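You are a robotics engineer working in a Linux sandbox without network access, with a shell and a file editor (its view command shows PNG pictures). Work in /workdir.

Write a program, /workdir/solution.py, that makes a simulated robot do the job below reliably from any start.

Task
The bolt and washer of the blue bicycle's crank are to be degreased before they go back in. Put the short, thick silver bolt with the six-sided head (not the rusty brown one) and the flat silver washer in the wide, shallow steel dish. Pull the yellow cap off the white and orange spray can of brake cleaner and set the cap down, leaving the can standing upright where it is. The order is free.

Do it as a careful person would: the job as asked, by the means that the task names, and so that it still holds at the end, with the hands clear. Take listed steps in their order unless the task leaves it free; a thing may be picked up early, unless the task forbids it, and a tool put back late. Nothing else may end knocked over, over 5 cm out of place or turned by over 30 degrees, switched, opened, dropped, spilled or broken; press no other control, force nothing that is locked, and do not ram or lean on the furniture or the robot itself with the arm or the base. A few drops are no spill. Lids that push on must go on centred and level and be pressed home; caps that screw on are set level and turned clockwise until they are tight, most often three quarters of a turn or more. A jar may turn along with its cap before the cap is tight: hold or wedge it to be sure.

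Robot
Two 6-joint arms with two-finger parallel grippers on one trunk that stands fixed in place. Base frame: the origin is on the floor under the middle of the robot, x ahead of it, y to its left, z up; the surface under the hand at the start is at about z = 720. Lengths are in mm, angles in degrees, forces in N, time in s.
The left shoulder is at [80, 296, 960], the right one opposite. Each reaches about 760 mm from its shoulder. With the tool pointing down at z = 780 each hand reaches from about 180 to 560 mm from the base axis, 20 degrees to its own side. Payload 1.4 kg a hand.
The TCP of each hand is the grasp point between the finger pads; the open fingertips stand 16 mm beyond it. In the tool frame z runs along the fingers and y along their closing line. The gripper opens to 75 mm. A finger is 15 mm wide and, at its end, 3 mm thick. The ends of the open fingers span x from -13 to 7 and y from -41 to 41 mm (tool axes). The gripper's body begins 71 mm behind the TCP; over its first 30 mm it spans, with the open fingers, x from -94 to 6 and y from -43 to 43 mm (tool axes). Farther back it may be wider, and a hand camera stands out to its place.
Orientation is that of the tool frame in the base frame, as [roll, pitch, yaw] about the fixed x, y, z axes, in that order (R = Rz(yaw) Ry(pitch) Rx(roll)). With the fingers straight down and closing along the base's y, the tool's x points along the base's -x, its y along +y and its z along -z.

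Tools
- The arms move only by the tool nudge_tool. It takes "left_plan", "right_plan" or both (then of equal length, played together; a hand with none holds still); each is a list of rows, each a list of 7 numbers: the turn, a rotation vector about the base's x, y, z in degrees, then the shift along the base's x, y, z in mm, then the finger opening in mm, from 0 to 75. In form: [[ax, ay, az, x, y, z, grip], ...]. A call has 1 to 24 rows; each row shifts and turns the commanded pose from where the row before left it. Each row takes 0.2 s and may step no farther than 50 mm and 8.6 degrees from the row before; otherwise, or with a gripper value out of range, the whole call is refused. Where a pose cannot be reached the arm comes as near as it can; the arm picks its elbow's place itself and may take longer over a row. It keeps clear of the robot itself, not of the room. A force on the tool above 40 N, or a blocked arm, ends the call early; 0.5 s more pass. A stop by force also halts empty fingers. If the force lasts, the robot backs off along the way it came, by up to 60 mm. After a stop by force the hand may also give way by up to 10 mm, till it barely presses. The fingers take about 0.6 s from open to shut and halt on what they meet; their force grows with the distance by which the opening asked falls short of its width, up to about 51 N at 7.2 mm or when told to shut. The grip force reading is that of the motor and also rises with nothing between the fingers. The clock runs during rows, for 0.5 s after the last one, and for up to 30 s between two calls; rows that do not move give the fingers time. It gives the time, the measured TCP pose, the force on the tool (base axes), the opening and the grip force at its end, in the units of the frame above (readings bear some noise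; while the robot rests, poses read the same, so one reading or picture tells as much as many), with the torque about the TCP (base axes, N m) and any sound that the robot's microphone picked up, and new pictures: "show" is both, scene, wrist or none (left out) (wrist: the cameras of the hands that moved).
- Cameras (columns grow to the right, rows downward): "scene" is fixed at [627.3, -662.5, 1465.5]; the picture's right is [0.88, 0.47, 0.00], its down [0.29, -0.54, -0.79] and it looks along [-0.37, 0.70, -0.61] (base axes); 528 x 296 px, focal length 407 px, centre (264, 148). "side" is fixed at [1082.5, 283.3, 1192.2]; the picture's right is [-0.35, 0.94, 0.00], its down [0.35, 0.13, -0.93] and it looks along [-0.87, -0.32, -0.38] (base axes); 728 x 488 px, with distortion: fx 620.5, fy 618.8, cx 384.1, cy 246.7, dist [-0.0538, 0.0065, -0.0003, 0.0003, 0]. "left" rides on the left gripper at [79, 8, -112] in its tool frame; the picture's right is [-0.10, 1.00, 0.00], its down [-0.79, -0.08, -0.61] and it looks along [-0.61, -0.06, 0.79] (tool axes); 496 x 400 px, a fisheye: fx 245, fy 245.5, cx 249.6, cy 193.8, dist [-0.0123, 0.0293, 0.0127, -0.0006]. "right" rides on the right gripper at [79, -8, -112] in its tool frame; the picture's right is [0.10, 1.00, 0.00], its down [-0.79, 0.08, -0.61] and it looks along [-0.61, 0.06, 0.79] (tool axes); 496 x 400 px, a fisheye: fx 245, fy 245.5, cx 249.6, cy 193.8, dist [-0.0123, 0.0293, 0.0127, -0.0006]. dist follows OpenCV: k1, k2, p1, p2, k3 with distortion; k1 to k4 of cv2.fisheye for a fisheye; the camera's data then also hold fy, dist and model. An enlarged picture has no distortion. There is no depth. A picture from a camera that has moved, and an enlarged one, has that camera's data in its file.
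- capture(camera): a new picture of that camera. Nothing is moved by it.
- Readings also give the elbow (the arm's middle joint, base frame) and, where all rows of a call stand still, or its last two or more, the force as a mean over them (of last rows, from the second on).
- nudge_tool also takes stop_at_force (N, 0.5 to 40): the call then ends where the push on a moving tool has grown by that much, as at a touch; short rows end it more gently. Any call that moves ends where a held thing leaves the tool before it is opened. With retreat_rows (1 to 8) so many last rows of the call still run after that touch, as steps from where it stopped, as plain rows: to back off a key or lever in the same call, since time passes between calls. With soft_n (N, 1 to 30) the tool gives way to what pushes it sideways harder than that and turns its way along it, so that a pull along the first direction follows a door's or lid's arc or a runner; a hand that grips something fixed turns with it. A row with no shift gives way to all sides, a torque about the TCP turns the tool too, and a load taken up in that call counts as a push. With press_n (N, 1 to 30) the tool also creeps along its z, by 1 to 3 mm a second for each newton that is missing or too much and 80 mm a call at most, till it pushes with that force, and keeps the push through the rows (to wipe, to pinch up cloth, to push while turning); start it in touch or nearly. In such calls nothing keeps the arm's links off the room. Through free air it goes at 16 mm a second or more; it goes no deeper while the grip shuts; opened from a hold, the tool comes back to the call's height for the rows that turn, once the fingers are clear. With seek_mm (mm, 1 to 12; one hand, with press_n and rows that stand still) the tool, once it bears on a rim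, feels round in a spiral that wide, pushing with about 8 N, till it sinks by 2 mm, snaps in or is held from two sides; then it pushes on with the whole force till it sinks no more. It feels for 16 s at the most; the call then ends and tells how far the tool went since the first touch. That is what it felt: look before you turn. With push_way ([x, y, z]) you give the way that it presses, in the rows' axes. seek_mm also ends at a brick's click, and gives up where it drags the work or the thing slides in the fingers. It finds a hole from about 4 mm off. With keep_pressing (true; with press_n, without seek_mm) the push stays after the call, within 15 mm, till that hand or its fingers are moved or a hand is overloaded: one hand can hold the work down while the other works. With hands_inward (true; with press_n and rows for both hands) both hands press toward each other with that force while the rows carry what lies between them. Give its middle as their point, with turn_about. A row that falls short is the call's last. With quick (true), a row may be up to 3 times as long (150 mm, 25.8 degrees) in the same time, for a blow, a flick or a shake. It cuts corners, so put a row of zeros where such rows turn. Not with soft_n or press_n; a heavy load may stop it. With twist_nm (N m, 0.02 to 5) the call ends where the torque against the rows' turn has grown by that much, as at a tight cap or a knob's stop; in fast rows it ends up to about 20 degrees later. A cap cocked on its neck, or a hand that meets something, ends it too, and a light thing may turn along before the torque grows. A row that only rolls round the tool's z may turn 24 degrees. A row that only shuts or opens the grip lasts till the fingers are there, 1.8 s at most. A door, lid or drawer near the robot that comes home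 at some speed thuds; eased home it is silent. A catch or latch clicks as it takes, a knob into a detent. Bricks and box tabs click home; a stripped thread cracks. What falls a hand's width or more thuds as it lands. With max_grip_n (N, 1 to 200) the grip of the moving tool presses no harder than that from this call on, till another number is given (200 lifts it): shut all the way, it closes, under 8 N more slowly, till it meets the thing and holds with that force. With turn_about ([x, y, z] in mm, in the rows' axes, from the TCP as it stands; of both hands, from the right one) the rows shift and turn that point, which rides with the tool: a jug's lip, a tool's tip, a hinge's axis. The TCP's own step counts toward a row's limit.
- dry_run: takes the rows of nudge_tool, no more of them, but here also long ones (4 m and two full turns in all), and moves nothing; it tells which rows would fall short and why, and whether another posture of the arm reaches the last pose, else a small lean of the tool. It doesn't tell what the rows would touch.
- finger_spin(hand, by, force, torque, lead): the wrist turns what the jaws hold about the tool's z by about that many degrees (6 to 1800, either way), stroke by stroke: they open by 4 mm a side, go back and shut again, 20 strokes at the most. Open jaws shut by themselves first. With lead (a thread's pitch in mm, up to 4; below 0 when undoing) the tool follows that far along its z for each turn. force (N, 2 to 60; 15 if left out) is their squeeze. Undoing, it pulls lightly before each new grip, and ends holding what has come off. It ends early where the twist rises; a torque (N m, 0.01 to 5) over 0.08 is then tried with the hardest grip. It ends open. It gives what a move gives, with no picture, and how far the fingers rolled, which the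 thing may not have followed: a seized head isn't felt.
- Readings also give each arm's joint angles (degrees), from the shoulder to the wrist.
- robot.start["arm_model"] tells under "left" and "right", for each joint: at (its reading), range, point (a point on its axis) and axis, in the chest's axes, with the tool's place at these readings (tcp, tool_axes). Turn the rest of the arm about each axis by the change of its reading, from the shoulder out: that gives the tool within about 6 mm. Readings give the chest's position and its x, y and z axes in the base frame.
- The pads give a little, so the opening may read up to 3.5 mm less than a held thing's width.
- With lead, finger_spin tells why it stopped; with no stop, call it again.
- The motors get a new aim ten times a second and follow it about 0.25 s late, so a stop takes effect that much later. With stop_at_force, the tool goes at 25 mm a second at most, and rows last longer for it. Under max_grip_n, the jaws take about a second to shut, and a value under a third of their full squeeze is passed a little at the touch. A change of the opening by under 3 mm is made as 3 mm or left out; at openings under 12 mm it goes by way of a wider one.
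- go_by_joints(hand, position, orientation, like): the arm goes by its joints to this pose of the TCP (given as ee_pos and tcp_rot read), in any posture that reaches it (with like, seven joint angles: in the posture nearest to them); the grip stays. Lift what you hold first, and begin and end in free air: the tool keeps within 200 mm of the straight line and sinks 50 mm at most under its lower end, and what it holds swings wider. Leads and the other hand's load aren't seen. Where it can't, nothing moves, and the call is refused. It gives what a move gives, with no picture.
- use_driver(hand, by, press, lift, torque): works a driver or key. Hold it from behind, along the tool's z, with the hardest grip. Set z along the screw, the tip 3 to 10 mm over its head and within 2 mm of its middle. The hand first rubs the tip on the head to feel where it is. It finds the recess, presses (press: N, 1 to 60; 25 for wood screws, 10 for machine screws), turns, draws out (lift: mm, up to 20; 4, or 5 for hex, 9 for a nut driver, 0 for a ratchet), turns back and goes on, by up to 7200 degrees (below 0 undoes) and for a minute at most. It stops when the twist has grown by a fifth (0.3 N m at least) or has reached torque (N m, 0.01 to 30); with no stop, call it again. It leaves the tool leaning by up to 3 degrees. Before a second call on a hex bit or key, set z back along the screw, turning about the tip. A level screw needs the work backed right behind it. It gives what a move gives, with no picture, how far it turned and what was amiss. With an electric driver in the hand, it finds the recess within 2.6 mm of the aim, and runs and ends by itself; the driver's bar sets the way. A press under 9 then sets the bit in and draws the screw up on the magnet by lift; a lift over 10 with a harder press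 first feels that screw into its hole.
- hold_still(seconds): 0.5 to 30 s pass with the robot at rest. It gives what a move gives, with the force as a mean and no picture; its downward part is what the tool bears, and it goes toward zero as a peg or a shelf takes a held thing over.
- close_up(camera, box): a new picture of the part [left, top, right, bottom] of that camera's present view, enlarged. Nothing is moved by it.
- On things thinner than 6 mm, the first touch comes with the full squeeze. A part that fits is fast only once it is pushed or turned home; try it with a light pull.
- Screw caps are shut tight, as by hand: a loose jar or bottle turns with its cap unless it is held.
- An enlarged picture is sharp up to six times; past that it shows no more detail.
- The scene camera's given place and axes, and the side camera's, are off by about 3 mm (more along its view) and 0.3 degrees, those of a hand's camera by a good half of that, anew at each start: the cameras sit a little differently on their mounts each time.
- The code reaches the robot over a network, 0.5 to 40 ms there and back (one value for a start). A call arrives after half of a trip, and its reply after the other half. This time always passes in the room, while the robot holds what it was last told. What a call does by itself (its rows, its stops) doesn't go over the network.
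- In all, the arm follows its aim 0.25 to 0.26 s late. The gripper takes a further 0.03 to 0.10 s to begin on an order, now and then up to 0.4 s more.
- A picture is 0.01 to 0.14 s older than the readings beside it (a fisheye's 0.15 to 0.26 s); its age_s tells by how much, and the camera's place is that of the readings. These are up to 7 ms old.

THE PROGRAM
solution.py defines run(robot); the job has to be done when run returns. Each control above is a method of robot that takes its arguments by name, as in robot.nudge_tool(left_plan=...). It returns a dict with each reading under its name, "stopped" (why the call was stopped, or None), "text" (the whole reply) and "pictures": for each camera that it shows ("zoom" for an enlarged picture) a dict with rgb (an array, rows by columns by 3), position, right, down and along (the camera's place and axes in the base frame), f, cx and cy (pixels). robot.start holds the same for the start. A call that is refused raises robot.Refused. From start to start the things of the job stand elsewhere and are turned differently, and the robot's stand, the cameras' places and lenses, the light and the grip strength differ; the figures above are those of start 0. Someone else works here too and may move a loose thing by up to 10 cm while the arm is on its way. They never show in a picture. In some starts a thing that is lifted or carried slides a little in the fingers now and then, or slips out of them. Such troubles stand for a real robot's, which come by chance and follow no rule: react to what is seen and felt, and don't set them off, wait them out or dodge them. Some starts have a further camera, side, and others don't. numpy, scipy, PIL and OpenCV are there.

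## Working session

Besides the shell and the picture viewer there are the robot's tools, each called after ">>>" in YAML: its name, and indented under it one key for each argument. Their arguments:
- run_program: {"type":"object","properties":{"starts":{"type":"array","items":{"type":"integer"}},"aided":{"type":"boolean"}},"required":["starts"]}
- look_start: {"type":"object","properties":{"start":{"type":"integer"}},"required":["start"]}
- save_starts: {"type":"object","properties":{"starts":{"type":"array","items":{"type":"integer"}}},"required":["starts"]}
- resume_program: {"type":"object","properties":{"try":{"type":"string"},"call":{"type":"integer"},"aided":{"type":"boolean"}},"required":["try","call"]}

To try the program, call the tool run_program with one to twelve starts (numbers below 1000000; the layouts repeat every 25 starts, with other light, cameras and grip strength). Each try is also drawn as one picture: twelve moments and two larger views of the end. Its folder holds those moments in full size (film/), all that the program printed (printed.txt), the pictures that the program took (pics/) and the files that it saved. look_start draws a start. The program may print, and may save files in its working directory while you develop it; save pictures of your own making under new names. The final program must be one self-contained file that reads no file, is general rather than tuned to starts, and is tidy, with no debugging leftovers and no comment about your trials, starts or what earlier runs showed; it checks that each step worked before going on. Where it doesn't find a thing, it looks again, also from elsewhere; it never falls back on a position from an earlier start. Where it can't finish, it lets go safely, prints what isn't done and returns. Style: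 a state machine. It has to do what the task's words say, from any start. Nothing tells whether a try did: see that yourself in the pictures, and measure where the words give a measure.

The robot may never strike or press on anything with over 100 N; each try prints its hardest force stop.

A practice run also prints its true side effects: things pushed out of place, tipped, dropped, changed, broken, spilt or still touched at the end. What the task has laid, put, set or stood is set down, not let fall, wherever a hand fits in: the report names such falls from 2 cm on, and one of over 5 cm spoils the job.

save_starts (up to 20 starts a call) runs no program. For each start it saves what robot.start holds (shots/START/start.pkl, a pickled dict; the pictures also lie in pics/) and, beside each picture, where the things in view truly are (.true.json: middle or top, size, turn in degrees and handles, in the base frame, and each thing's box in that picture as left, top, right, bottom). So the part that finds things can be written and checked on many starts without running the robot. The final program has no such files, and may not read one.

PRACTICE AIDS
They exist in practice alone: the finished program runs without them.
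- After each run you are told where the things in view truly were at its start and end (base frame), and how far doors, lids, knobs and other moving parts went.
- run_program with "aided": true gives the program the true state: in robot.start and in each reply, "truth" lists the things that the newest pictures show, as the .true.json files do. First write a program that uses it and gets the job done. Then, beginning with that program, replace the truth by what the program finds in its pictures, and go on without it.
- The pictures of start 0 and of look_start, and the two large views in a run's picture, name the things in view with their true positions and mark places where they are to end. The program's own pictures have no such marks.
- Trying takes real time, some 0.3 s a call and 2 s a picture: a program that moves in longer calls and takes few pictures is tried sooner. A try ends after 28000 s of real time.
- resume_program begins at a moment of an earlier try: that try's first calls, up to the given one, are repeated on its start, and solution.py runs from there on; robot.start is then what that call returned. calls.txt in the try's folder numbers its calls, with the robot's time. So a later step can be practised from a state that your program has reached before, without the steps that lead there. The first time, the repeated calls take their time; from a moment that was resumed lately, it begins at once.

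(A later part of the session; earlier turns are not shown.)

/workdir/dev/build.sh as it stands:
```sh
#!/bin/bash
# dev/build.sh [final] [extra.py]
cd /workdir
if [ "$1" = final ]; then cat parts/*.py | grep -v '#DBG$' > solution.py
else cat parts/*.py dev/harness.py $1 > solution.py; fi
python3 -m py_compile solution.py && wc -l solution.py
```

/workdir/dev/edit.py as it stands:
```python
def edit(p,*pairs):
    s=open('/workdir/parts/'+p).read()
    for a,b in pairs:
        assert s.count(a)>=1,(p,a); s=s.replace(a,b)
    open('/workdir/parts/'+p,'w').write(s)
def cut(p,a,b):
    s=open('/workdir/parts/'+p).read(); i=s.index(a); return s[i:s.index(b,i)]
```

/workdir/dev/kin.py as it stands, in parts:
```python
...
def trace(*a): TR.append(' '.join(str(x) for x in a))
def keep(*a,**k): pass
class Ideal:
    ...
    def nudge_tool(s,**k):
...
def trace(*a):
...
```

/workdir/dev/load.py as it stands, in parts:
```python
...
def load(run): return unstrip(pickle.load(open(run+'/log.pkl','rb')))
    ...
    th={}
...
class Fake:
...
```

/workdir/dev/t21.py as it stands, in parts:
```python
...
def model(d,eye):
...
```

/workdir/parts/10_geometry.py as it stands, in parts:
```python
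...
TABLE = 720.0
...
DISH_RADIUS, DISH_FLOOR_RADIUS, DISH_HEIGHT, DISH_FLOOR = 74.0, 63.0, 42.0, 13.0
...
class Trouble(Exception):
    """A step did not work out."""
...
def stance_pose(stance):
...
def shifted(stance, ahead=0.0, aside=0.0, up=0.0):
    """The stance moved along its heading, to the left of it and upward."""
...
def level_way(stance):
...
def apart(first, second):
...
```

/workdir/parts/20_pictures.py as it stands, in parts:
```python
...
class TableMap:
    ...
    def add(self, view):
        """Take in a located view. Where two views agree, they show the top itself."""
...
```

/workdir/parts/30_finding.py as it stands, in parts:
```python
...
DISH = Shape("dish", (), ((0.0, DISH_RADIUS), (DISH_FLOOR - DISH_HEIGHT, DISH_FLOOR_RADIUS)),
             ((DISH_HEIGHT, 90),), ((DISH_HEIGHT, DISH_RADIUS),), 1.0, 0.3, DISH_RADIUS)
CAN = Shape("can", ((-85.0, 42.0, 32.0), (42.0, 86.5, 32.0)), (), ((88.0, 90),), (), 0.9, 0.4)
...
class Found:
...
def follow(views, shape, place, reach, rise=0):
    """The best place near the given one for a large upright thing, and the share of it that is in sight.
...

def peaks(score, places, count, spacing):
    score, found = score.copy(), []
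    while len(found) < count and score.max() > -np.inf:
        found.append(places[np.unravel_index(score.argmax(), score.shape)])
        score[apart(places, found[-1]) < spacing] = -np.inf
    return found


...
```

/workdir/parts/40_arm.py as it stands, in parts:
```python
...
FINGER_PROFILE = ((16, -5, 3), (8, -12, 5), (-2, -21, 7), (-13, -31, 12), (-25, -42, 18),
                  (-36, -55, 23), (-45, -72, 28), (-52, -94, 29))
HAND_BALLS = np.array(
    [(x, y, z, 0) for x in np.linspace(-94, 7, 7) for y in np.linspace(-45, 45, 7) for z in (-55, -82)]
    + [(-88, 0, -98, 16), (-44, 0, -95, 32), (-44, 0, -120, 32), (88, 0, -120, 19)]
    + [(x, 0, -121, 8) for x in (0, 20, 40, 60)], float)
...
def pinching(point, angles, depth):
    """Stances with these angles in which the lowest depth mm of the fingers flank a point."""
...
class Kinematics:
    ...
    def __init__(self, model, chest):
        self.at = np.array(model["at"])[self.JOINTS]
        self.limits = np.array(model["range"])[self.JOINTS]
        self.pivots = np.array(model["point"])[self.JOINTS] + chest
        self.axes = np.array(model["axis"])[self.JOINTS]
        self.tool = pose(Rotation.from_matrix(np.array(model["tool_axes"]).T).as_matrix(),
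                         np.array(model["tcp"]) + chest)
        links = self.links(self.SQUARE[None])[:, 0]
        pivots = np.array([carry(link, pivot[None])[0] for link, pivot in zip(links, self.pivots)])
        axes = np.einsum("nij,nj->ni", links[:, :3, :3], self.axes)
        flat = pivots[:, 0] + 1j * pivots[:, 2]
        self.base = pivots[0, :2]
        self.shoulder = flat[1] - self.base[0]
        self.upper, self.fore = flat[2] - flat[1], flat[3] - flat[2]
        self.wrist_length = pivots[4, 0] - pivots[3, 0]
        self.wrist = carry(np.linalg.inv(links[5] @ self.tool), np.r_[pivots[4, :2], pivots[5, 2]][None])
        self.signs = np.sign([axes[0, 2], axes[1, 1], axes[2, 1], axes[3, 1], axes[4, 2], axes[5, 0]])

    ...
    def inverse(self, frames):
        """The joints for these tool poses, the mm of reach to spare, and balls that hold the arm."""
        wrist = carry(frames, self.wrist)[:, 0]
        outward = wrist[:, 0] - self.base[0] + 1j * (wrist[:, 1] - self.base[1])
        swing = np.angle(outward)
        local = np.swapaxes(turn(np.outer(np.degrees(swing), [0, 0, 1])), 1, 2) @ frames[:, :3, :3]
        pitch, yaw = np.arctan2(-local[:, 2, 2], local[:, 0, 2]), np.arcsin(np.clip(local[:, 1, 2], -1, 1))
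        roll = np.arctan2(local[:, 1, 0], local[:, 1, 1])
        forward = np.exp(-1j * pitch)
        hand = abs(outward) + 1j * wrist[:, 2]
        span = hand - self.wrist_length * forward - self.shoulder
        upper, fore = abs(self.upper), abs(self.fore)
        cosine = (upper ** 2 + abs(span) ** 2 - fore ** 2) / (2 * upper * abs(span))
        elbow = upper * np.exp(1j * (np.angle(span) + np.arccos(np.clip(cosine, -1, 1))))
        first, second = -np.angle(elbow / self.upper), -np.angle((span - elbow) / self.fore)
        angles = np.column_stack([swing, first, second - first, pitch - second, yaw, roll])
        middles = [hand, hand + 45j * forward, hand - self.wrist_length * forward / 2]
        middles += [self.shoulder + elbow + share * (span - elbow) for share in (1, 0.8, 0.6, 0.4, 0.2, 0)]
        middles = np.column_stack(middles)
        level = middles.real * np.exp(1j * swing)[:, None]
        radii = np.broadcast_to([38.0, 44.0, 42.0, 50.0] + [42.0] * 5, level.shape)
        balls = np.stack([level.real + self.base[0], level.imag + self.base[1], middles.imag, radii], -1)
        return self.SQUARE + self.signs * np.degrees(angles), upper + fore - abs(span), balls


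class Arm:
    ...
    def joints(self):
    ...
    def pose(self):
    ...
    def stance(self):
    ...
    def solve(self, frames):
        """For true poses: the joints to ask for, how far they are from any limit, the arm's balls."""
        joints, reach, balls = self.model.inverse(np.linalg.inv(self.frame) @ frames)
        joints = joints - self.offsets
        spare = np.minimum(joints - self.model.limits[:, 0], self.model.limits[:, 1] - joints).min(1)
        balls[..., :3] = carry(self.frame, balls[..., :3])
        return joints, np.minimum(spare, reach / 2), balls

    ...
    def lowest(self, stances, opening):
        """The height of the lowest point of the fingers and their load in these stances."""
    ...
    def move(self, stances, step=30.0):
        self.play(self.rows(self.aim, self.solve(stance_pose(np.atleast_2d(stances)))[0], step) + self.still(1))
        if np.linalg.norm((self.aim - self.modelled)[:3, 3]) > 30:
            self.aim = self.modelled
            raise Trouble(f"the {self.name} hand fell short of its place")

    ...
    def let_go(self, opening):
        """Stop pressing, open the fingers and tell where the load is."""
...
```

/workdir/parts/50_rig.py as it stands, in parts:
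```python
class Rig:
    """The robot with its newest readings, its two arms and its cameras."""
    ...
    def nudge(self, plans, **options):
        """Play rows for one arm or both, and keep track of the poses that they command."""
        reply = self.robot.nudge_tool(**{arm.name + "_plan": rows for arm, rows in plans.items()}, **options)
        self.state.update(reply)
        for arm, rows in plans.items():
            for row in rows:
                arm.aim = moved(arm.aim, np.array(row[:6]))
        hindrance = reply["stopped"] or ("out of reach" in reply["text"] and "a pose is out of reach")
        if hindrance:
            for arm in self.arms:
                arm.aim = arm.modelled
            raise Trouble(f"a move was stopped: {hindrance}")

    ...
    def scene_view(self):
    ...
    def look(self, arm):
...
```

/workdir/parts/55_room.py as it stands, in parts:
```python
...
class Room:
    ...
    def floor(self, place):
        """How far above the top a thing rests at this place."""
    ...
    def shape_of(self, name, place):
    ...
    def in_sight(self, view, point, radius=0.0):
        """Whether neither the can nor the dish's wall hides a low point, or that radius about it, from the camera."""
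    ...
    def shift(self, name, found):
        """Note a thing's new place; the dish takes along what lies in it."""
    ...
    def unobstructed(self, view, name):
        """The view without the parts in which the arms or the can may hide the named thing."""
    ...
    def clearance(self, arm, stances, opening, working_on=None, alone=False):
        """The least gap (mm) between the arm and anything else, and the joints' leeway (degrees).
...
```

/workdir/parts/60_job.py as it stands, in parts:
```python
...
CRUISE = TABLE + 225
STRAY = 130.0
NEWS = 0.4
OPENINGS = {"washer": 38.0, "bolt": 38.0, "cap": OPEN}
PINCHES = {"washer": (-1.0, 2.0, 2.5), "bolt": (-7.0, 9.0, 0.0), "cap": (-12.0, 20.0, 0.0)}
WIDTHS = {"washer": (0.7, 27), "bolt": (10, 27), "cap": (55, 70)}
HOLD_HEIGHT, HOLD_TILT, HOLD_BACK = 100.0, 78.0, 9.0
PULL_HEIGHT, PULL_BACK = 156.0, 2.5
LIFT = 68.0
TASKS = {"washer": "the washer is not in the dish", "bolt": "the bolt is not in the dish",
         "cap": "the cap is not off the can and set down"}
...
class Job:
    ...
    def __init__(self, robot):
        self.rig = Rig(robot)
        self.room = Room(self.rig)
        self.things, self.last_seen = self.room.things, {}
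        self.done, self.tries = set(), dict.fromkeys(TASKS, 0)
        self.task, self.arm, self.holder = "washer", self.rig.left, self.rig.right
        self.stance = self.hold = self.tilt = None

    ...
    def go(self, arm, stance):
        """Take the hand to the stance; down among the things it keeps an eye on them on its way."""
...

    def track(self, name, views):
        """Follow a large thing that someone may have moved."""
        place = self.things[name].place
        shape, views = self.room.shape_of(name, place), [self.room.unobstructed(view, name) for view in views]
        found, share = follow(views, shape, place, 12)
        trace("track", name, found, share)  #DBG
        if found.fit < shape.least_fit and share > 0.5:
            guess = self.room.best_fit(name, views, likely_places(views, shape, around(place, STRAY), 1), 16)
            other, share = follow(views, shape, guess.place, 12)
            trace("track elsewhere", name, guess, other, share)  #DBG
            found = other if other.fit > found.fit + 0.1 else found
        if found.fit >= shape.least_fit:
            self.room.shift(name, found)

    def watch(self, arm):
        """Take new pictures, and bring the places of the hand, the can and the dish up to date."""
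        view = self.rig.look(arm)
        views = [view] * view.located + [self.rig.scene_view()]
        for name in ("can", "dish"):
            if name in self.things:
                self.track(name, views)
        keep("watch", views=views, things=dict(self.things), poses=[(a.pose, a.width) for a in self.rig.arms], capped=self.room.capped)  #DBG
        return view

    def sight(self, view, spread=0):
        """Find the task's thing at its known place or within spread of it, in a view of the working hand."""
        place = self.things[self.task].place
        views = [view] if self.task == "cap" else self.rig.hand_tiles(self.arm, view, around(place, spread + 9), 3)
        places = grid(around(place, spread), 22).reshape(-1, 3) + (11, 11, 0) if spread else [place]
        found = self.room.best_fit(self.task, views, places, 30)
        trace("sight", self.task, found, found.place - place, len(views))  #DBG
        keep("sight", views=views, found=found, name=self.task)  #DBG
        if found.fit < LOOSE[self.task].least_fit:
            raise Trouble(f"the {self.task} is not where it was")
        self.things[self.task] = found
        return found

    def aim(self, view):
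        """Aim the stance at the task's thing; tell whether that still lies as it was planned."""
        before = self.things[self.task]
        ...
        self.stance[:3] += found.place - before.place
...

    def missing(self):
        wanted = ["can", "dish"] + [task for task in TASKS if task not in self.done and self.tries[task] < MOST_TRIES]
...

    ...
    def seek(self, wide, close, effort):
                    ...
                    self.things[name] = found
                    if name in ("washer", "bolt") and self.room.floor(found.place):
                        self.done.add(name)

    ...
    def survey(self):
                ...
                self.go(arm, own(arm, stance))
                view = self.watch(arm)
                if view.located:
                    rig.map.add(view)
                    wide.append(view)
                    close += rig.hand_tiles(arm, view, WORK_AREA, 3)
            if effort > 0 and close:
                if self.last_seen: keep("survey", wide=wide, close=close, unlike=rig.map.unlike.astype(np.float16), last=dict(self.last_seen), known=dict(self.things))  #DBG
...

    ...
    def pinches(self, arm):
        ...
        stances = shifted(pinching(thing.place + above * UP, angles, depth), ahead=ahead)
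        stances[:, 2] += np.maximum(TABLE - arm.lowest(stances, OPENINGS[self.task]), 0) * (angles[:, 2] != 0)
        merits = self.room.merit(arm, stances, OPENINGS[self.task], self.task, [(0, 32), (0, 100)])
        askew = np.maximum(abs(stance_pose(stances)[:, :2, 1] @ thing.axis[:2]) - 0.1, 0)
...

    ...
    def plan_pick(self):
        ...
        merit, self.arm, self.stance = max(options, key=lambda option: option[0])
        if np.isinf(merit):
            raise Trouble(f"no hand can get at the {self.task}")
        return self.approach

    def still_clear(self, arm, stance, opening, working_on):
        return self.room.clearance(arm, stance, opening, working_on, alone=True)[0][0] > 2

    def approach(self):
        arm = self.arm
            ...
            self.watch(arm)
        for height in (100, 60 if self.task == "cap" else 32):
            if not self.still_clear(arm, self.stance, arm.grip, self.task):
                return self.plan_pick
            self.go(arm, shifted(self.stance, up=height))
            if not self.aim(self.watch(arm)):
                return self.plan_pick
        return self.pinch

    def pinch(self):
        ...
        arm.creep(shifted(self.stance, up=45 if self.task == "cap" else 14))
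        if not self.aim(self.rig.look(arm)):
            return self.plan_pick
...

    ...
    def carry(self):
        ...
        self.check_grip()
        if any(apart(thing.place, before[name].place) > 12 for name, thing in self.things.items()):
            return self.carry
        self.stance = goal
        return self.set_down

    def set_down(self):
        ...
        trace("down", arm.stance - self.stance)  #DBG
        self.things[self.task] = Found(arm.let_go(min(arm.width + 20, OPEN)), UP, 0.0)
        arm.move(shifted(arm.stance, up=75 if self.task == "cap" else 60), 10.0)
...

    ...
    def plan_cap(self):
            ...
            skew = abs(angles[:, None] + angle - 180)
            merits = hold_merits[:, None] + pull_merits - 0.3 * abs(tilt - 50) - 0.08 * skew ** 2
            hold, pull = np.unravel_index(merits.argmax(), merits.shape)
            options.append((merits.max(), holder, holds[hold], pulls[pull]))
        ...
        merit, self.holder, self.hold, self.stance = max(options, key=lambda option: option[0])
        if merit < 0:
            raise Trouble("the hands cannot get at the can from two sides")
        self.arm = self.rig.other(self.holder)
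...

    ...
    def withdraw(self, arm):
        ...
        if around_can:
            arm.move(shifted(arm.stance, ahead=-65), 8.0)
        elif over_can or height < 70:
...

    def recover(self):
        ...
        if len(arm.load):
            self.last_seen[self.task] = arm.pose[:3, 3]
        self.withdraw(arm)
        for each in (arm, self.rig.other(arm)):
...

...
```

```bash
cd /workdir; python3 dev/show2.py runs/022_start5 watch,aim 809 868
```

```text
(no output)
```

View /workdir/v/show.png

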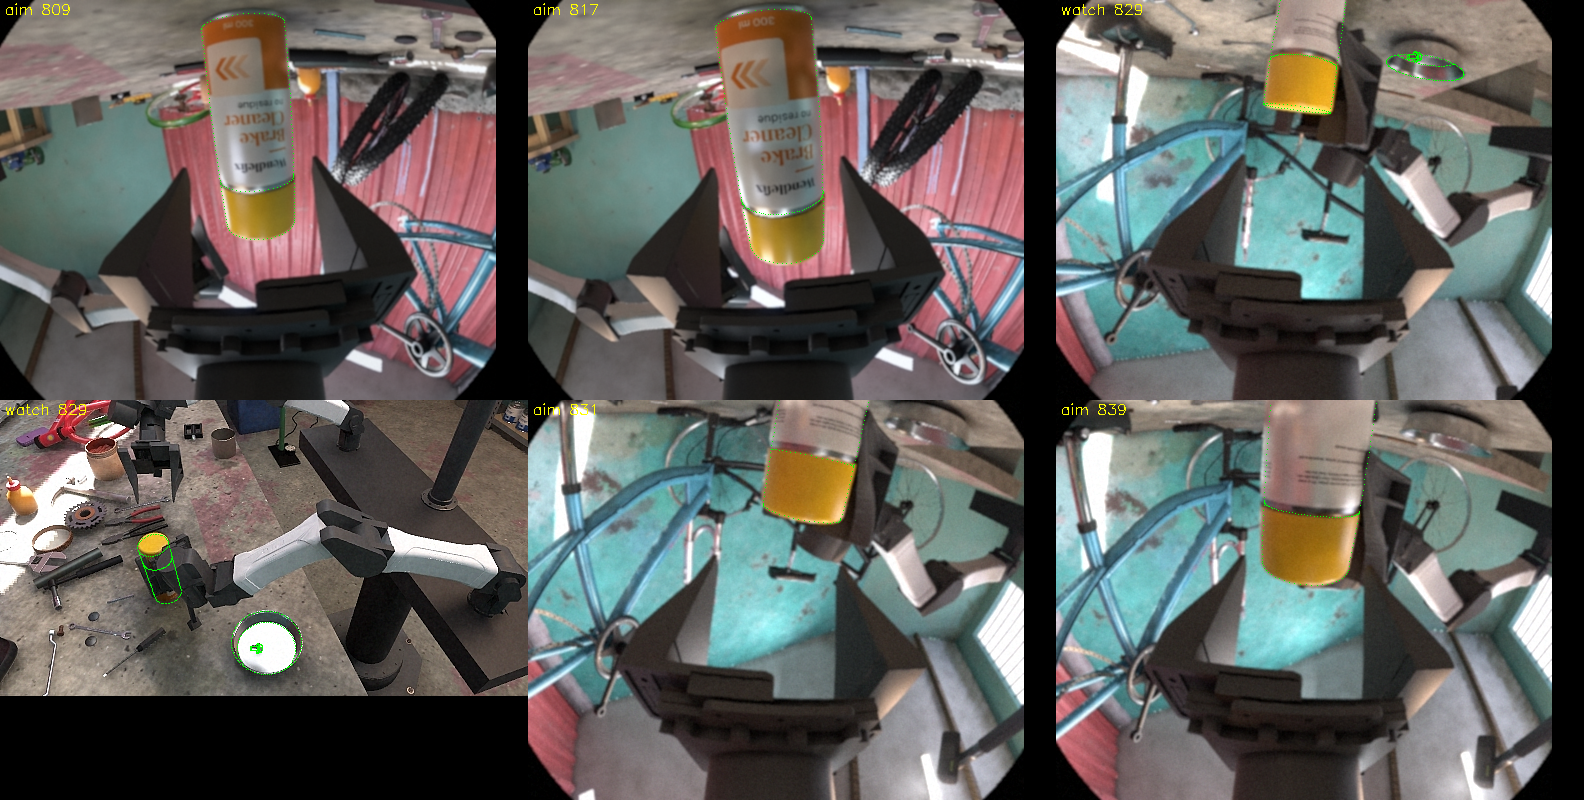

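```bash
cd /workdir; cat > dev/t42.py <<'E'
exec(open('dev/load.py').read())
from scipy.spatial import cKDTree
def dense(opening):
    P=np.array(FINGER_PROFILE,float)[::-1]; pts=[]
    for z in np.arange(-52,16.1,2):
        least,th=np.interp(z,P[:,0],P[:,1]),np.interp(z,P[:,0],P[:,2])
        for x in np.linspace(least,7,int((7-least)/2)+2):
            for y in np.linspace(0,th,4):
                for s in (-1,1): pts.append((x,s*(opening/2+y),z))
    for x in np.arange(-94,8,3):
        for y in np.arange(-45,46,3):
            for z in (-55,-68,-82): pts.append((x,y,z))
    return np.array(pts)
hold=shifted(np.array([0,0,TABLE+HOLD_HEIGHT,0,HOLD_TILT,0.]),ahead=-HOLD_BACK)
T=cKDTree(carry(stance_pose(hold),dense(65)))
for tilt in (40,50,60,70,85):
    row=[]
    for skew in range(0,81,10):
        p=shifted(pinching(np.array([0,0,TABLE+PULL_HEIGHT]),np.array([[180-skew,tilt,0.]]),16.)[0],ahead=-PULL_BACK)
        row.append(min(T.query(carry(stance_pose(shifted(p,ahead=a)),dense(75)))[0].min() for a in (0,-10,-20,-35)))
    print(tilt,np.round(row,1))
r=Rig(Fake(5)); m=r.left.model; print(m.limits.tolist(),abs(m.upper),abs(m.fore),np.degrees(np.angle(m.upper)),np.degrees(np.angle(m.fore)),m.signs,m.wrist,m.wrist_length)
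for arm,st in ((r.left,[671.53,-23.06,820,-68,78,0]),(r.right,[673.92,-40.74,883.87,84,85,0]),(r.right,[669.96,-38.35,820,84,78,0]),(r.right,[672,-40,884,70,75,0]),(r.left,[671,-23,820,-62,78,0])):
    j,reach,_=arm.model.inverse(stance_pose(np.array([st],float))); print(arm.name,st,j,reach)
E
python3 dev/t42.py
cat > dev/e11.py <<'E'
def MAIN(robot):
    rig=Rig(robot); L,R=rig.left,rig.right
    def rep(t,r=None):
        rig.state.update(robot.hold_still(seconds=0.6)); s=rig.state
        print(t,s["left_ee_pos"],s["left_ft_force"],"|",s["right_ee_pos"],s["right_ft_force"],(r or {}).get("stopped"),[l[:150] for l in (r or {"text":""})["text"].splitlines() if "command" in l])
    L.move(np.array([340,330,780,0,0,0.])); R.move(np.array([400,-350,800,0,0,0.]))
    robot.nudge_tool(left_plan=[[0,0,0,0,0,-4,75]]*20); rep("left presses")
    r=robot.nudge_tool(right_plan=[[0,0,0,0,0,5,75]]*10,stop_at_force=0.5); rep("right stop_at_force",r)
    r=robot.nudge_tool(right_plan=[[0,0,0,15,0,4,75]]*24); rep("right out of reach",r)
    robot.nudge_tool(right_plan=[[0,0,0,-15,0,0,75]]*14)
    r=robot.nudge_tool(right_plan=[[0,0,0,0,0,-5,75]]*24); r=robot.nudge_tool(right_plan=[[0,0,0,0,0,-5,75]]*24); rep("right down",r)
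    if not r["stopped"]: r=robot.nudge_tool(right_plan=[[0,0,0,0,0,-5,75]]*24); rep("right down",r)
    robot.nudge_tool(left_plan=[[0,0,0,0,0,15,75]]*10,right_plan=[[0,0,0,0,0,15,75]]*10); rep("up")
E
dev/build.sh dev/e11.py
```

```text
40 [24.4 18.3 13.   7.4  2.7  0.6  0.3  0.2  0.1]
50 [24.4 18.3 13.   7.4  4.   2.1  0.9  0.4  0.1]
60 [24.5 18.6 13.   7.5  3.6  2.7  0.8  0.3  0.1]
70 [22.9 17.2 11.5  6.   3.2  2.4  0.6  0.1  0.1]
85 [20.7 14.8  9.5  3.9  2.6  0.9  0.5  0.2  0.1]
[[-148.0, 173.0], [-88.0, 118.0], [2.0, 175.0], [-88.0, 88.0], [2.0, 178.0], [-118.0, 118.0]] 263.95383011995614 252.26426519971838 89.99445804250394 13.763050561715135 [-1.  1.  1.  1.  1. -1.] [[ -44.     -0.03 -166.35]] 73.9748423848489
left [671.53, -23.06, 820, -68, 78, 0] [[ 18.06  78.02  47.62 -17.37  41.52 -13.89]] [22.35]
right [673.92, -40.74, 883.87, 84, 85, 0] [[  9.36  85.09  22.6    0.58  16.14 -17.6 ]] [1.54]
right [669.96, -38.35, 820, 84, 78, 0] [[ 10.41  91.97  13.75  21.24  20.23 -35.22]] [-8.66]
right [672, -40, 884, 70, 75, 0] [[ 12.07  66.84  50.93  -0.99  35.06 -22.45]] [26.93]
left [671, -23, 820, -62, 78, 0] [[ 19.17  74.25  56.25 -24.34  48.32 -10.91]] [35.05]
1819 solution.py
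```

>>> run_program:
  starts: [3]

```text
start 3: the program ran to its end; ended at 32 s after 14 calls; force stops 1, the hardest at 44 N; side effects: none; picture: runs/024_start3/film.png
truly, at the start (base frame, mm): crank bolt middle [489.0, -175.0, 732.0], turned 123.0 degrees; parts dish middle [436.0, 224.0, 741.0], turned 122.0 degrees; 22 mm washer middle [288.0, 2.0, 721.0], turned 147.0 degrees; brake cleaner can middle [486.0, 63.0, 801.0], turned 3.0 degrees; lid middle [486.0, 63.0, 873.0], turned 3.0 degrees; open tin middle [280.0, -540.0, 757.0], turned -90.0 degrees; pedal middle [363.0, -691.0, 730.0], turned -10.0 degrees; pedal platform middle [360.0, -704.0, 730.0], turned to 0.0 degrees (shut 0.0, open 360.0); 13 mm spanner middle [591.0, -340.0, 723.0], turned -177.0 degrees; screwdriver middle [658.0, 160.0, 728.0], turned -152.0 degrees
truly, at the end (base frame, mm): crank bolt middle [489.0, -175.0, 732.0], turned 123.0 degrees; parts dish middle [436.0, 224.0, 741.0], turned 122.0 degrees; 22 mm washer middle [288.0, 2.0, 721.0], turned 147.0 degrees; brake cleaner can middle [486.0, 63.0, 801.0], turned 3.0 degrees; open tin middle [280.0, -540.0, 757.0], turned -90.0 degrees; 13 mm spanner middle [591.0, -340.0, 723.0], turned -177.0 degrees; lid middle [486.0, 63.0, 873.0], turned 3.0 degrees; red pliers middle [623.0, -292.0, 726.0], turned 2.0 degrees; pliers handle middle [618.0, -270.0, 726.0], turned to 0.0 degrees (shut 0.0, open 28.0); black pliers middle [625.0, -225.0, 725.0], turned 10.0 degrees; pedal middle [363.0, -691.0, 730.0], turned -10.0 degrees; pliers handle middle [627.0, -214.0, 725.0], turned to 0.0 degrees (shut 0.0, open 28.0); screwdriver middle [658.0, 160.0, 728.0], turned -152.0 degrees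; pedal platform middle [360.0, -704.0, 730.0], turned to 0.0 degrees (shut 0.0, open 360.0); grease jar middle [676.0, -545.0, 773.0], turned -90.0 degrees; 15 mm spanner middle [746.0, 347.0, 724.0], turned 165.0 degrees
truly, parts that move: pedal platform turns from 0 (shut) to 360 (open) degrees: 0 at the start, 0 to 0 on the way, 0 at the end; twist shifter turns from 0 (shut) to 100 (open) degrees: 0 at the start, 0 to 0 on the way, 0 at the end; pliers handle turns from 0 (shut) to 28 (open) degrees: 0 at the start, 0 to 0 on the way, 0 at the end; pliers handle turns from 0 (shut) to 28 (open) degrees: 0 at the start, 0 to 0 on the way, 0 at the end
left presses [342.5, 329.1, 735.4] [-3.9, 2.4, 29.0] | [399.1, -349.4, 803.1] [-3.4, -0.1, 1.4] None []
right stop_at_force [341.0, 329.0, 736.8] [0.2, 0.1, -0.3] | [399.1, -349.9, 803.6] [-0.9, 0.1, 0.6] stopped in row 2 (right hand): the force on the tool changed by as much as was asked; the commanded pose now lies on the row's line, as far along as the tool got ["stopped in row 2 (right hand): the force on the tool changed by as much as was asked; the commanded pose now lies on the row's line, as far along as t"]
right out of reach [341.1, 329.0, 736.7] [0.3, 0.1, 0.7] | [536.2, -352.5, 842.7] [-4.7, 0.3, -0.1] None []
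right down [341.0, 329.0, 736.7] [-0.1, -0.1, -0.4] | [318.0, -349.4, 735.3] [-1.1, 0.5, 3.7] stopped in row 9 (right hand): the force on the tool passed its limit at 44 N (the readings are from after the stop); the commanded pose is now the measured one ['stopped in row 9 (right hand): the force on the tool passed its limit at 44 N (the readings are from after the stop); the commanded pose is now the me']
up [339.9, 329.3, 882.5] [-0.1, 0.8, -2.6] | [325.4, -349.9, 875.5] [-0.3, -0.6, -1.5] None []
calls 14, robot time 32, real 17, cpu 0
```

```bash
cd /workdir; python3 - <<'E'
s=open('dev/t42.py').read()
s=s[:s.index('hold=shifted')]+'''
for HH,HB,HT,PH,PB in ((100,9,78,162,2.5),(100,9,78,164,4),(97,10,76,164,4),(100,11,80,164,5)):
  hold=shifted(np.array([0,0,TABLE+HH,0,HT,0.]),ahead=-HB); P=carry(stance_pose(hold),dense(65)); T=cKDTree(P)
  B=carry(stance_pose(hold),HAND_BALLS[:,:3]); print(HH,HB,HT,PH,PB,'camera gap %.1f'%((B[:,2]-HAND_BALLS[:,3]).min()-TABLE),'palm gap %.1f'%(np.hypot(*B[:49,:2].T).min()-33))
  for tilt in (40,55,70,85):
    row=[]
    for skew in range(0,71,10):
        p=shifted(pinching(np.array([0,0,TABLE+PH]),np.array([[180-skew,tilt,0.]]),16.)[0],ahead=-PB)
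        row.append(min(T.query(carry(stance_pose(shifted(p,ahead=a)),dense(75)))[0].min() for a in (0,-10,-20,-35)))
    tip=carry(stance_pose(p),np.array([[7,0,16.],[-5,0,16]])); way=level_way(p)
    print('  ',tilt,np.round(row,1),'tip past axis',(tip@way).round(1),'z',(tip[:,2]-TABLE).round())
'''
open('dev/t43.py','w').write(s)
E
python3 dev/t43.py
```

```text
100 9 78 162 2.5 camera gap 19.9 palm gap 10.3
   40 [27.2 21.1 15.1  9.2  4.   2.1  0.6  0.1] tip past axis [-2.9  6.3] z [162. 169.]
   55 [27.4 20.8 15.   8.9  6.1  4.7  1.2  0.4] tip past axis [0.3 7.2] z [162. 171.]
   70 [26.2 20.  14.4  8.9  5.4  4.5  2.3  0.2] tip past axis [3.2 7.3] z [162. 173.]
   85 [23.8 17.6 12.4  6.6  5.   3.3  1.4  0.1] tip past axis [5.9 7. ] z [162. 173.]
100 9 78 164 4 camera gap 19.9 palm gap 10.3
   40 [29.5 23.  17.2 10.9  5.6  3.1  0.7  0.5] tip past axis [-4.4  4.8] z [164. 171.]
   55 [29.4 22.9 16.8 10.7  7.4  5.6  2.3  0.4] tip past axis [-1.2  5.7] z [164. 173.]
   70 [28.4 22.3 16.5 10.9  6.4  5.   3.   0.4] tip past axis [1.7 5.8] z [164. 175.]
   85 [26.  19.9 14.4  8.8  5.8  4.5  1.7  0.3] tip past axis [4.4 5.5] z [164. 175.]
97 10 76 164 4 camera gap 21.6 palm gap 7.6
   40 [29.  22.4 16.3 10.1  3.6  1.8  0.3  0.3] tip past axis [-4.4  4.8] z [164. 171.]
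   55 [28.7 22.  16.1  9.7  6.7  3.7  0.5  0.3] tip past axis [-1.2  5.7] z [164. 173.]
   70 [28.8 22.3 16.1 10.   5.9  4.6  1.9  0.2] tip past axis [1.7 5.8] z [164. 175.]
   85 [26.4 20.1 14.6  8.6  5.2  3.6  1.5  0.3] tip past axis [4.4 5.5] z [164. 175.]
100 11 80 164 5 camera gap 15.2 palm gap 15.8
   40 [34.1 28.1 22.2 16.2 11.6  8.6  5.9  1.5] tip past axis [-5.4  3.8] z [164. 171.]
   55 [34.4 28.1 22.2 16.  11.9  9.3  7.8  2.1] tip past axis [-2.2  4.7] z [164. 173.]
   70 [32.8 26.8 21.  15.6 10.7  9.   6.9  2.8] tip past axis [0.7 4.8] z [164. 175.]
   85 [30.5 24.5 18.9 13.4  9.5  8.1  5.8  0.8] tip past axis [3.4 4.5] z [164. 175.]
```

```bash
cd /workdir; sed -i 's/for HH,HB,HT,PH,PB in .*/for HH,HB,HT,PH,PB in ((100,9,78,156,2.5),(103,11,80,159,3.5),(100,11,78,159,3.5),(100,12,78,159,3.5),(106,11,82,159,3.5)):/; s/for tilt in (40,55,70,85)/for tilt in (50,75)/' dev/t43.py; python3 dev/t43.py; grep -h "aim left\|aim right" -A0 runs/01[569]_*/trace.txt | head -0; python3 - <<'E'
import re,glob,numpy as np
# final error of the creep before gripping the can
for f in sorted(glob.glob('/workdir/runs/0[12][25679]_*/trace.txt')):
    L=open(f).read().splitlines(); out=[]
    for i,l in enumerate(L):
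        if 'STATE grip_cap' in l or 'STATE pull_cap' in l:
            c=[x for x in L[i-4:i] if 'creep' in x]
            if c: out.append(re.search(r'creep (\w)\w+ (\[.*?\])',c[-1]).expand(r'\1\2').replace('  ',' '))
    if out: print(f.split('/')[3],*out[:4])
E
```

```text
100 9 78 156 2.5 camera gap 19.9 palm gap 10.3
   50 [24.4 18.3 13.   7.4  4.   2.1  0.9  0.4] tip past axis [-0.7  7. ] z [156. 165.]
   75 [22.1 16.4 10.8  5.2  3.1  2.2  1.   0.2] tip past axis [4.1 7.2] z [156. 167.]
103 11 80 159 3.5 camera gap 18.2 palm gap 15.8
   50 [28.9 23.  17.7 12.2  8.1  6.1  4.4  0.7] tip past axis [-1.7  6. ] z [159. 168.]
   75 [26.  20.5 15.   9.7  6.   5.2  3.5  0.6] tip past axis [3.1 6.2] z [159. 170.]
100 11 78 159 3.5 camera gap 19.9 palm gap 12.3
   50 [28.5 22.4 17.  10.8  7.6  5.1  1.9  0.3] tip past axis [-1.7  6. ] z [159. 168.]
   75 [26.3 20.5 14.7  9.2  5.6  4.5  2.8  0.3] tip past axis [3.1 6.2] z [159. 170.]
100 12 78 159 3.5 camera gap 19.9 palm gap 13.3
   50 [29.4 23.3 17.9 11.8  8.4  6.   2.7  0.6] tip past axis [-1.7  6. ] z [159. 168.]
   75 [27.1 21.3 15.6 10.1  6.2  5.4  3.6  0.4] tip past axis [3.1 6.2] z [159. 170.]
106 11 82 159 3.5 camera gap 16.6 palm gap 19.4
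   50 [29.1 23.3 18.1 12.8  8.5  6.4  5.3  2.3] tip past axis [-1.7  6. ] z [159. 168.]
   75 [25.4 20.1 15.   9.9  6.3  5.6  4.   0.7] tip past axis [3.1 6.2] z [159. 170.]
015_start0 r[ 0.16 -0.11 -0.07] l[ 0.64 1.06 -0.57]
015_start12 r[-0.29 -0.9 -0.07] l[-0.48 0.65 0.06]
015_start3 r[-0.26 -0.43 -0.47] l[-1.66 -0.11 -0.66]
015_start7 r[-0.88 -1.23 -0.65] l[-1.04 -0.99 -1.06]
016_start10 l[-0.54 0.67 -1.02] r[0.51 0.51 0.16]
016_start19 l[-0.86 -0.01 -0.31] r[-0.51 -0.75 -3.73]
016_start2 l[-0.93 -0.3 -0.89] r[0.73 0.7 0.75]
016_start23 l[-0.78 0.38 0.37] r[-0.27 0.4  0.15]
016_start5 r[ 0.08 -1.04 1.36] l[ 0.01 -0.02 0.09]
016_start8 l[-0.45 1.09 0.99] r[-1.08 0.03 -0.36]
019_start1 r[-2.63 0.82 -2.2 ] l[-0.73 -0.32 -1.72]
019_start19 l[-0.29 -0.67 0.59] r[2.26 0.75 2.88]
019_start21 l[-0.2 -0.67 0.85] r[-0.03 -0.55 -0.13] l[ 0.11 -0.43 0.37] r[-2.39 -0.47 -2.07]
019_start23 l[ 0.4 -0.53 0.24] r[0.64 0.1 0.76]
019_start5 r[-1.51 1.07 -0.7 ] l[-0.48 0.05 1.69]
019_start9 l[0.58 0.07 0.9 ] r[1.02 0.13 0.16]
022_start1 r[-0.1  0.7 -0.09] l[-1.54 0.57 -0.54]
022_start16 r[-0.11 0.52 -0.07] l[-1.23 0.2 -0.24]
022_start19 l[ 0.21 -0.13 0.58] r[0.31 0.8 1.84]
022_start21 l[ 0.44 0.12 -0.03] r[-0.31 -0.13 -0.28]
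022_start5 l[-1.88 0.14 0.28] r[ 0.3 -0.02 1.98] l[-0.67 0.71 -0.09] r[ 0.94 -0.09 -0.7 ]
022_start9 l[ 0.24 -0.19 0.64] r[-1.74 -1.25 0.11]
```

```bash
cd /workdir; cat > /tmp/ed1.py <<'E'
exec(open('dev/edit.py').read())
edit('40_arm.py',
('''        self.wrist_length = pivots[4, 0]''','''        self.stretched = self.SQUARE[2] + np.degrees(np.angle(self.fore / self.upper))
        self.wrist_length = pivots[4, 0]'''),
('"""The joints for these tool poses, the mm of reach to spare, and balls that hold the arm."""','"""The joints for these tool poses, and balls that hold the arm; it stretches toward what is too far."""'),
('np.degrees(angles), upper + fore - abs(span), balls','np.degrees(angles), balls'),
('''        joints, reach, balls = self.model.inverse''','''        joints, balls = self.model.inverse'''),
('''        return joints, np.minimum(spare, reach / 2), balls''','''        return joints, np.minimum(spare, (joints[:, 2] - self.model.stretched - 12) / 2), balls'''),
('''            self.aim = self.modelled
            raise Trouble(f"the {self.name} hand fell short''','''            raise Trouble(f"the {self.name} hand fell short'''),
)
edit('50_rig.py',
('''            for arm in self.arms:
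                arm.aim = arm.modelled''','''            for arm in self.arms if reply["stopped"] else plans:
                arm.aim = arm.modelled'''))
edit('30_finding.py',
('((DISH_HEIGHT, DISH_RADIUS),), 1.0, 0.3, DISH_RADIUS)','((DISH_HEIGHT, DISH_RADIUS),), 1.0, 0.38, DISH_RADIUS)'),
('''def peaks(score''','''def follow_far(views, shape, place):
    """The best place for a large upright thing that may have been moved by a hand's length."""
    guesses = (follow(views, shape, place + (x, y, 0), 24)[0] for x, y in itertools.product(range(-96, 97, 48), repeat=2))
    return follow(views, shape, max(guesses, key=lambda found: found.fit).place, 12)[0]


def peaks(score'''))
edit('60_job.py',
('STRAY = 130.0\n',''),
('"washer": (-1.0, 2.0, 2.5)','"washer": (-1.0, 2.0, 1.2)'),
('HOLD_HEIGHT, HOLD_TILT, HOLD_BACK = 100.0, 78.0, 9.0\nPULL_HEIGHT, PULL_BACK = 156.0, 2.5','HOLD_HEIGHT, HOLD_TILT, HOLD_BACK = 102.0, 79.0, 11.0\nPULL_HEIGHT, PULL_BACK, MOST_SKEW = 159.0, 3.5, 44.0'),
('''TASKS = {"washer": "the washer is not in the dish", "bolt": "the bolt is not in the dish",''','''TASKS = {"washer": "the washer is not set down in the dish", "bolt": "the bolt is not set down in the dish",'''),
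('''        self.done, self.tries = set(), dict.fromkeys(TASKS, 0)
''','''        self.done, self.fallen, self.unsure, self.tries = set(), set(), [], dict.fromkeys(TASKS, 0)
'''),
(cut('60_job.py','    def track(self','    def sight(self'),'''    def track(self, name, views):
        """Follow a large thing that someone may move; tell whether it stands where it stood."""
        place = self.things[name].place
        shape, views = self.room.shape_of(name, place), [self.room.unobstructed(view, name) for view in views]
        found, share = follow(views, shape, place, 12)
        trace("track", name, found, share)  #DBG
        if found.fit < shape.least_fit and share > 0.5:
            other = follow_far(views, shape, place)
            trace("track elsewhere", name, other)  #DBG
            found = other if other.fit > max(found.fit + 0.1, shape.least_fit) else found
        if found.fit < shape.least_fit:
            return share < 0.8 or found.fit > shape.least_fit / 2
        self.room.shift(name, found)
        return apart(found.place, place) < 8

    def watch(self, arm):
        """Take new pictures, and bring the places of the hand, the can and the dish up to date."""
        for _ in range(4):
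            view = self.rig.look(arm)
            views = [view] * view.located + [self.rig.scene_view()]
            self.unsure = [name for name in ("can", "dish") if name in self.things and not self.track(name, views)]
            keep("watch", views=views, things=dict(self.things), poses=[(a.pose, a.width) for a in self.rig.arms], capped=self.room.capped)  #DBG
            if not self.unsure:
                break
        return view

    def still_clear(self, arm, stance, opening, working_on):
        if self.unsure:
            raise Trouble(f"the {self.unsure[0]} is not where it was")
        return self.room.clearance(arm, stance, opening, working_on, alone=True)[0][0] > 2

'''),
(cut('60_job.py','    def aim(self','    def missing(self'),'''    def aim(self):
        """Aim the stance at the task's thing; tell whether things still lie as it was planned for."""
        view, before = self.watch(self.arm), self.things[self.task]
        found = self.sight(view) if self.room.in_sight(view, before.place, 7.0) else before
        self.stance[:3] += found.place - before.place
        return (self.still_clear(self.arm, self.stance, self.arm.grip, self.task)
                and np.linalg.norm(found.place - before.place) < 12 and abs(found.axis @ before.axis) > 0.9)

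'''),
('''                    if name in ("washer", "bolt") and self.room.floor(found.place):''','''                    if name in {"washer", "bolt"} - self.fallen and self.room.floor(found.place):'''),
('''                view = self.watch(arm)
                if view.located:
                    rig.map.add(view)
                    wide.append(view)''','''                view = self.watch(arm)
                for name in self.unsure:
                    del self.things[name]
                if view.located:
                    rig.map.add(view)
                    wide.append(view)'''),
('''        stances[:, 2] += np.maximum(TABLE - arm.lowest(stances, OPENINGS[self.task]), 0) * (angles[:, 2] != 0)
''','''        too_low = TABLE + self.room.floor(thing.place) - arm.lowest(stances, OPENINGS[self.task])
        stances[:, 2] += too_low.clip(min=0) * (angles[:, 2] != 0)
'''),
('''    def still_clear(self, arm, stance, opening, working_on):
        return self.room.clearance(arm, stance, opening, working_on, alone=True)[0][0] > 2

''',''),
('''        for height in (100, 60 if self.task == "cap" else 32):
            if not self.still_clear(arm, self.stance, arm.grip, self.task):
                return self.plan_pick
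            self.go(arm, shifted(self.stance, up=height))
            if not self.aim(self.watch(arm)):
''','''            if not self.still_clear(arm, self.stance, arm.grip, self.task):
                return self.plan_pick
        for height in (100, 60 if self.task == "cap" else 32):
            self.go(arm, shifted(self.stance, up=height))
            if not self.aim():
'''),
('''        if not self.aim(self.rig.look(arm)):''','''        if not self.aim():'''),
('''        if any(apart(thing.place, before[name].place) > 12 for name, thing in self.things.items()):
            return self.carry
''','''        stirred = any(apart(thing.place, before[name].place) > 12 for name, thing in self.things.items())
        if stirred or not self.still_clear(arm, goal, OPENINGS[self.task], self.task):
            return self.carry
'''),
('''        self.things[self.task] = Found(arm.let_go(''','''        self.fallen.discard(self.task)
        self.things[self.task] = Found(arm.let_go('''),
('''            merits = hold_merits[:, None] + pull_merits - 0.3 * abs(tilt - 50) - 0.08 * skew ** 2
''','''            merits = hold_merits[:, None] + pull_merits - 0.3 * abs(tilt - 50) - 0.015 * skew ** 2
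            merits[skew > MOST_SKEW] = -np.inf
'''),
('''        if merit < 0:
            raise Trouble("the hands cannot''','''        if np.isinf(merit):
            raise Trouble("the hands cannot'''),
('''arm.move(shifted(arm.stance, ahead=-65), 8.0)''','''arm.move(shifted(arm.stance, ahead=-65, up=15), 8.0)'''),
('''            self.last_seen[self.task] = arm.pose[:3, 3]
''','''            self.fallen.add(self.task)
            self.last_seen[self.task] = arm.pose[:3, 3]
'''),
)
E
python3 /tmp/ed1.py && cat dev/kin.py
```

```text
# ideal-kinematics test of the planning: kin.py first last [shuffle seed]
exec(open('dev/load.py').read())
import io,contextlib
TR=[]
def trace(*a): TR.append(' '.join(str(x) for x in a))
def keep(*a,**k): pass
class Ideal:
    class Refused(Exception): pass
    def __init__(s,n,world):
        s.start=Fake(n).start; s.world=world; s.held={}; s.job=None; s.worst=(99,''); s.lee=(99,''); s.rows=0; s.high=0
        s.cmd={a:pose(Rotation.from_euler('xyz',s.start[a+'_tcp_rot'],degrees=True).as_matrix(),s.start[a+'_ee_pos']) for a in('left','right')}
        s.w={'left':75.,'right':75.}; s.act=dict(s.cmd)
    def nudge_tool(s,**k):
        out={'stopped':None,'text':''}
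        for a in('left','right'):
            rows=k.get(a+'_plan')
            if not rows: continue
            arm=getattr(s.job.rig,a); assert len(rows)<=24; frames=[]
            for r in rows:
                r=np.array(r); assert np.linalg.norm(r[:3])<8.6 and np.linalg.norm(r[3:6])<50; s.rows+=1
                s.cmd[a]=moved(s.cmd[a],r[:6]); p=s.cmd[a].copy()
                pts=carry(p,np.vstack([hand_balls(s.w[a])[len(HAND_BALLS):,:3],arm.load[:,:3]]))
                fl=TABLE+(DISH_FLOOR if apart(p[:3,3],s.world['dish'])<63 else 0)
                p[2,3]+=max(0,fl-pts[:,2].min()); s.act[a]=p; frames.append(p)
                if r[6]>0:
                    s.w[a]=r[6]
                    if a in s.held:
                        n,off=s.held.pop(a)
                        if n!='can':
                            q=carry(p,off[None])[0]; s.world[n]=np.r_[q[:2],fl+LOOSE[n].lies[0][0]]
                elif a not in s.held:
                    n=min(s.world,key=lambda n:np.linalg.norm(s.world[n]-p[:3,3])+99*(n=='dish'))
                    s.w[a]={'washer':18,'bolt':13,'can':65,'cap':65}[n]; s.held[a]=(n,carry(np.linalg.inv(p),s.world[n][None])[0])
            g,l=s.job.room.clearance(arm,np.array([pose_stance(f) for f in frames]),s.w[a],'can' if s.job.now in('hold_can','grip_cap','pull_cap','lift_cap') else s.job.task if s.job.now in ('pinch','set_down','approach') else None)
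            s.worst=min(s.worst,(round(g.min(),1),s.job.now+' '+a)); s.lee=min(s.lee,(round(l.min(),1),s.job.now+' '+a))
            if len(arm.load) and s.job.task!='cap': s.high=max(s.high,max(f[2,3] for f in frames)-TABLE)
            out.update({a+'_ee_pos':p[:3,3],a+'_tcp_rot':Rotation.from_matrix(p[:3,:3]).as_euler('xyz',degrees=True),a+'_gripper_width':s.w[a]})
        return out
class Bare:
    unlike=0
    def highest(s,v,p,r): return np.where((p[...,0]>270+r)&(p[...,0]<560-r),.1,.6)
class T(Job):
    def calibrate(s):
        s.rig.map=Bare(); s.rig.look=lambda arm:type('V',(),{'located':True,'place':(arm.pose@arm.mount)[:3,3]}); s.rig.left.sightings=[1]; return s.survey
    def survey(s):
        for a in s.rig.arms: s.go(a,own(a,LOOKOUTS[0]))
        for n in s.missing(): s.things[n]=Found(s.rig.robot.world[n].copy(),AX.get(n,UP),1.)
        return s.choose
    def watch(s,arm): return type('V',(),{'place':(arm.pose@arm.mount)[:3,3]})
    def sight(s,v,r=0):
        s.things[s.task]=Found(s.rig.robot.world[s.task].copy(),AX.get(s.task,UP),1.); return s.things[s.task]
    def check_cap(s):
        s.go_above(s.arm,(*s.arm.stance[:4],15,0),back=60); s.done.add('cap'); return s.choose
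def follow(views,shape,place,reach,rise=0): return Found(place,UP,1.),1
_tr=trace
def trace(*a):
    if a[0]=='STATE': J.now=a[1]
    _tr(*a)
if __name__=='__main__':
  for n in range(int(sys.argv[1]),int(sys.argv[2])):
    t=truth(n); AX={}
    W={'can':np.r_[t['brake cleaner can'][:2],808],'dish':np.r_[t['parts dish'][:2],762],'washer':np.r_[t['22 mm washer'][:2],721],'bolt':np.r_[t['crank bolt'][:2],735]}
    note=''
    if len(sys.argv)>3:
        rng=np.random.default_rng(int(sys.argv[3])*100+n); k=sys.argv[4] if len(sys.argv)>4 else rng.choice(list(W))
        while True:
            a=rng.uniform(0,6.28); q=W[k]+rng.uniform(50,100)*np.array([np.cos(a),np.sin(a),0])
            if all(apart(q,W[o])>Room.RADII[k]+Room.RADII[o]+15 for o in W if o!=k) and q[0]>230+Room.RADII[k]: break
        W[k]=q; note='%s->%s'%(k,q[:2].round())
        if k=='bolt': a=rng.uniform(0,6.28); AX['bolt']=np.array([.93*np.cos(a),.93*np.sin(a),.36]); q[2]=729.3
    W['cap']=W['can']+(0,0,65)
    R=Ideal(n,W); J=R.job=T(R); TR.clear(); t0=time.time(); b=io.StringIO()
    with contextlib.redirect_stdout(b): J.run()
    print(n,note,'done',len(J.done),'tries',list(J.tries.values()),'gap',R.worst,'lee',R.lee,'high %.0f rows %d %.0fs'%(R.high,R.rows,time.time()-t0),'|'.join(b.getvalue().splitlines()[:3]),flush=True)
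    open('/tmp/kin_%d.txt'%n,'w').write('\n'.join(l for l in TR if not l.startswith('creep')))
```

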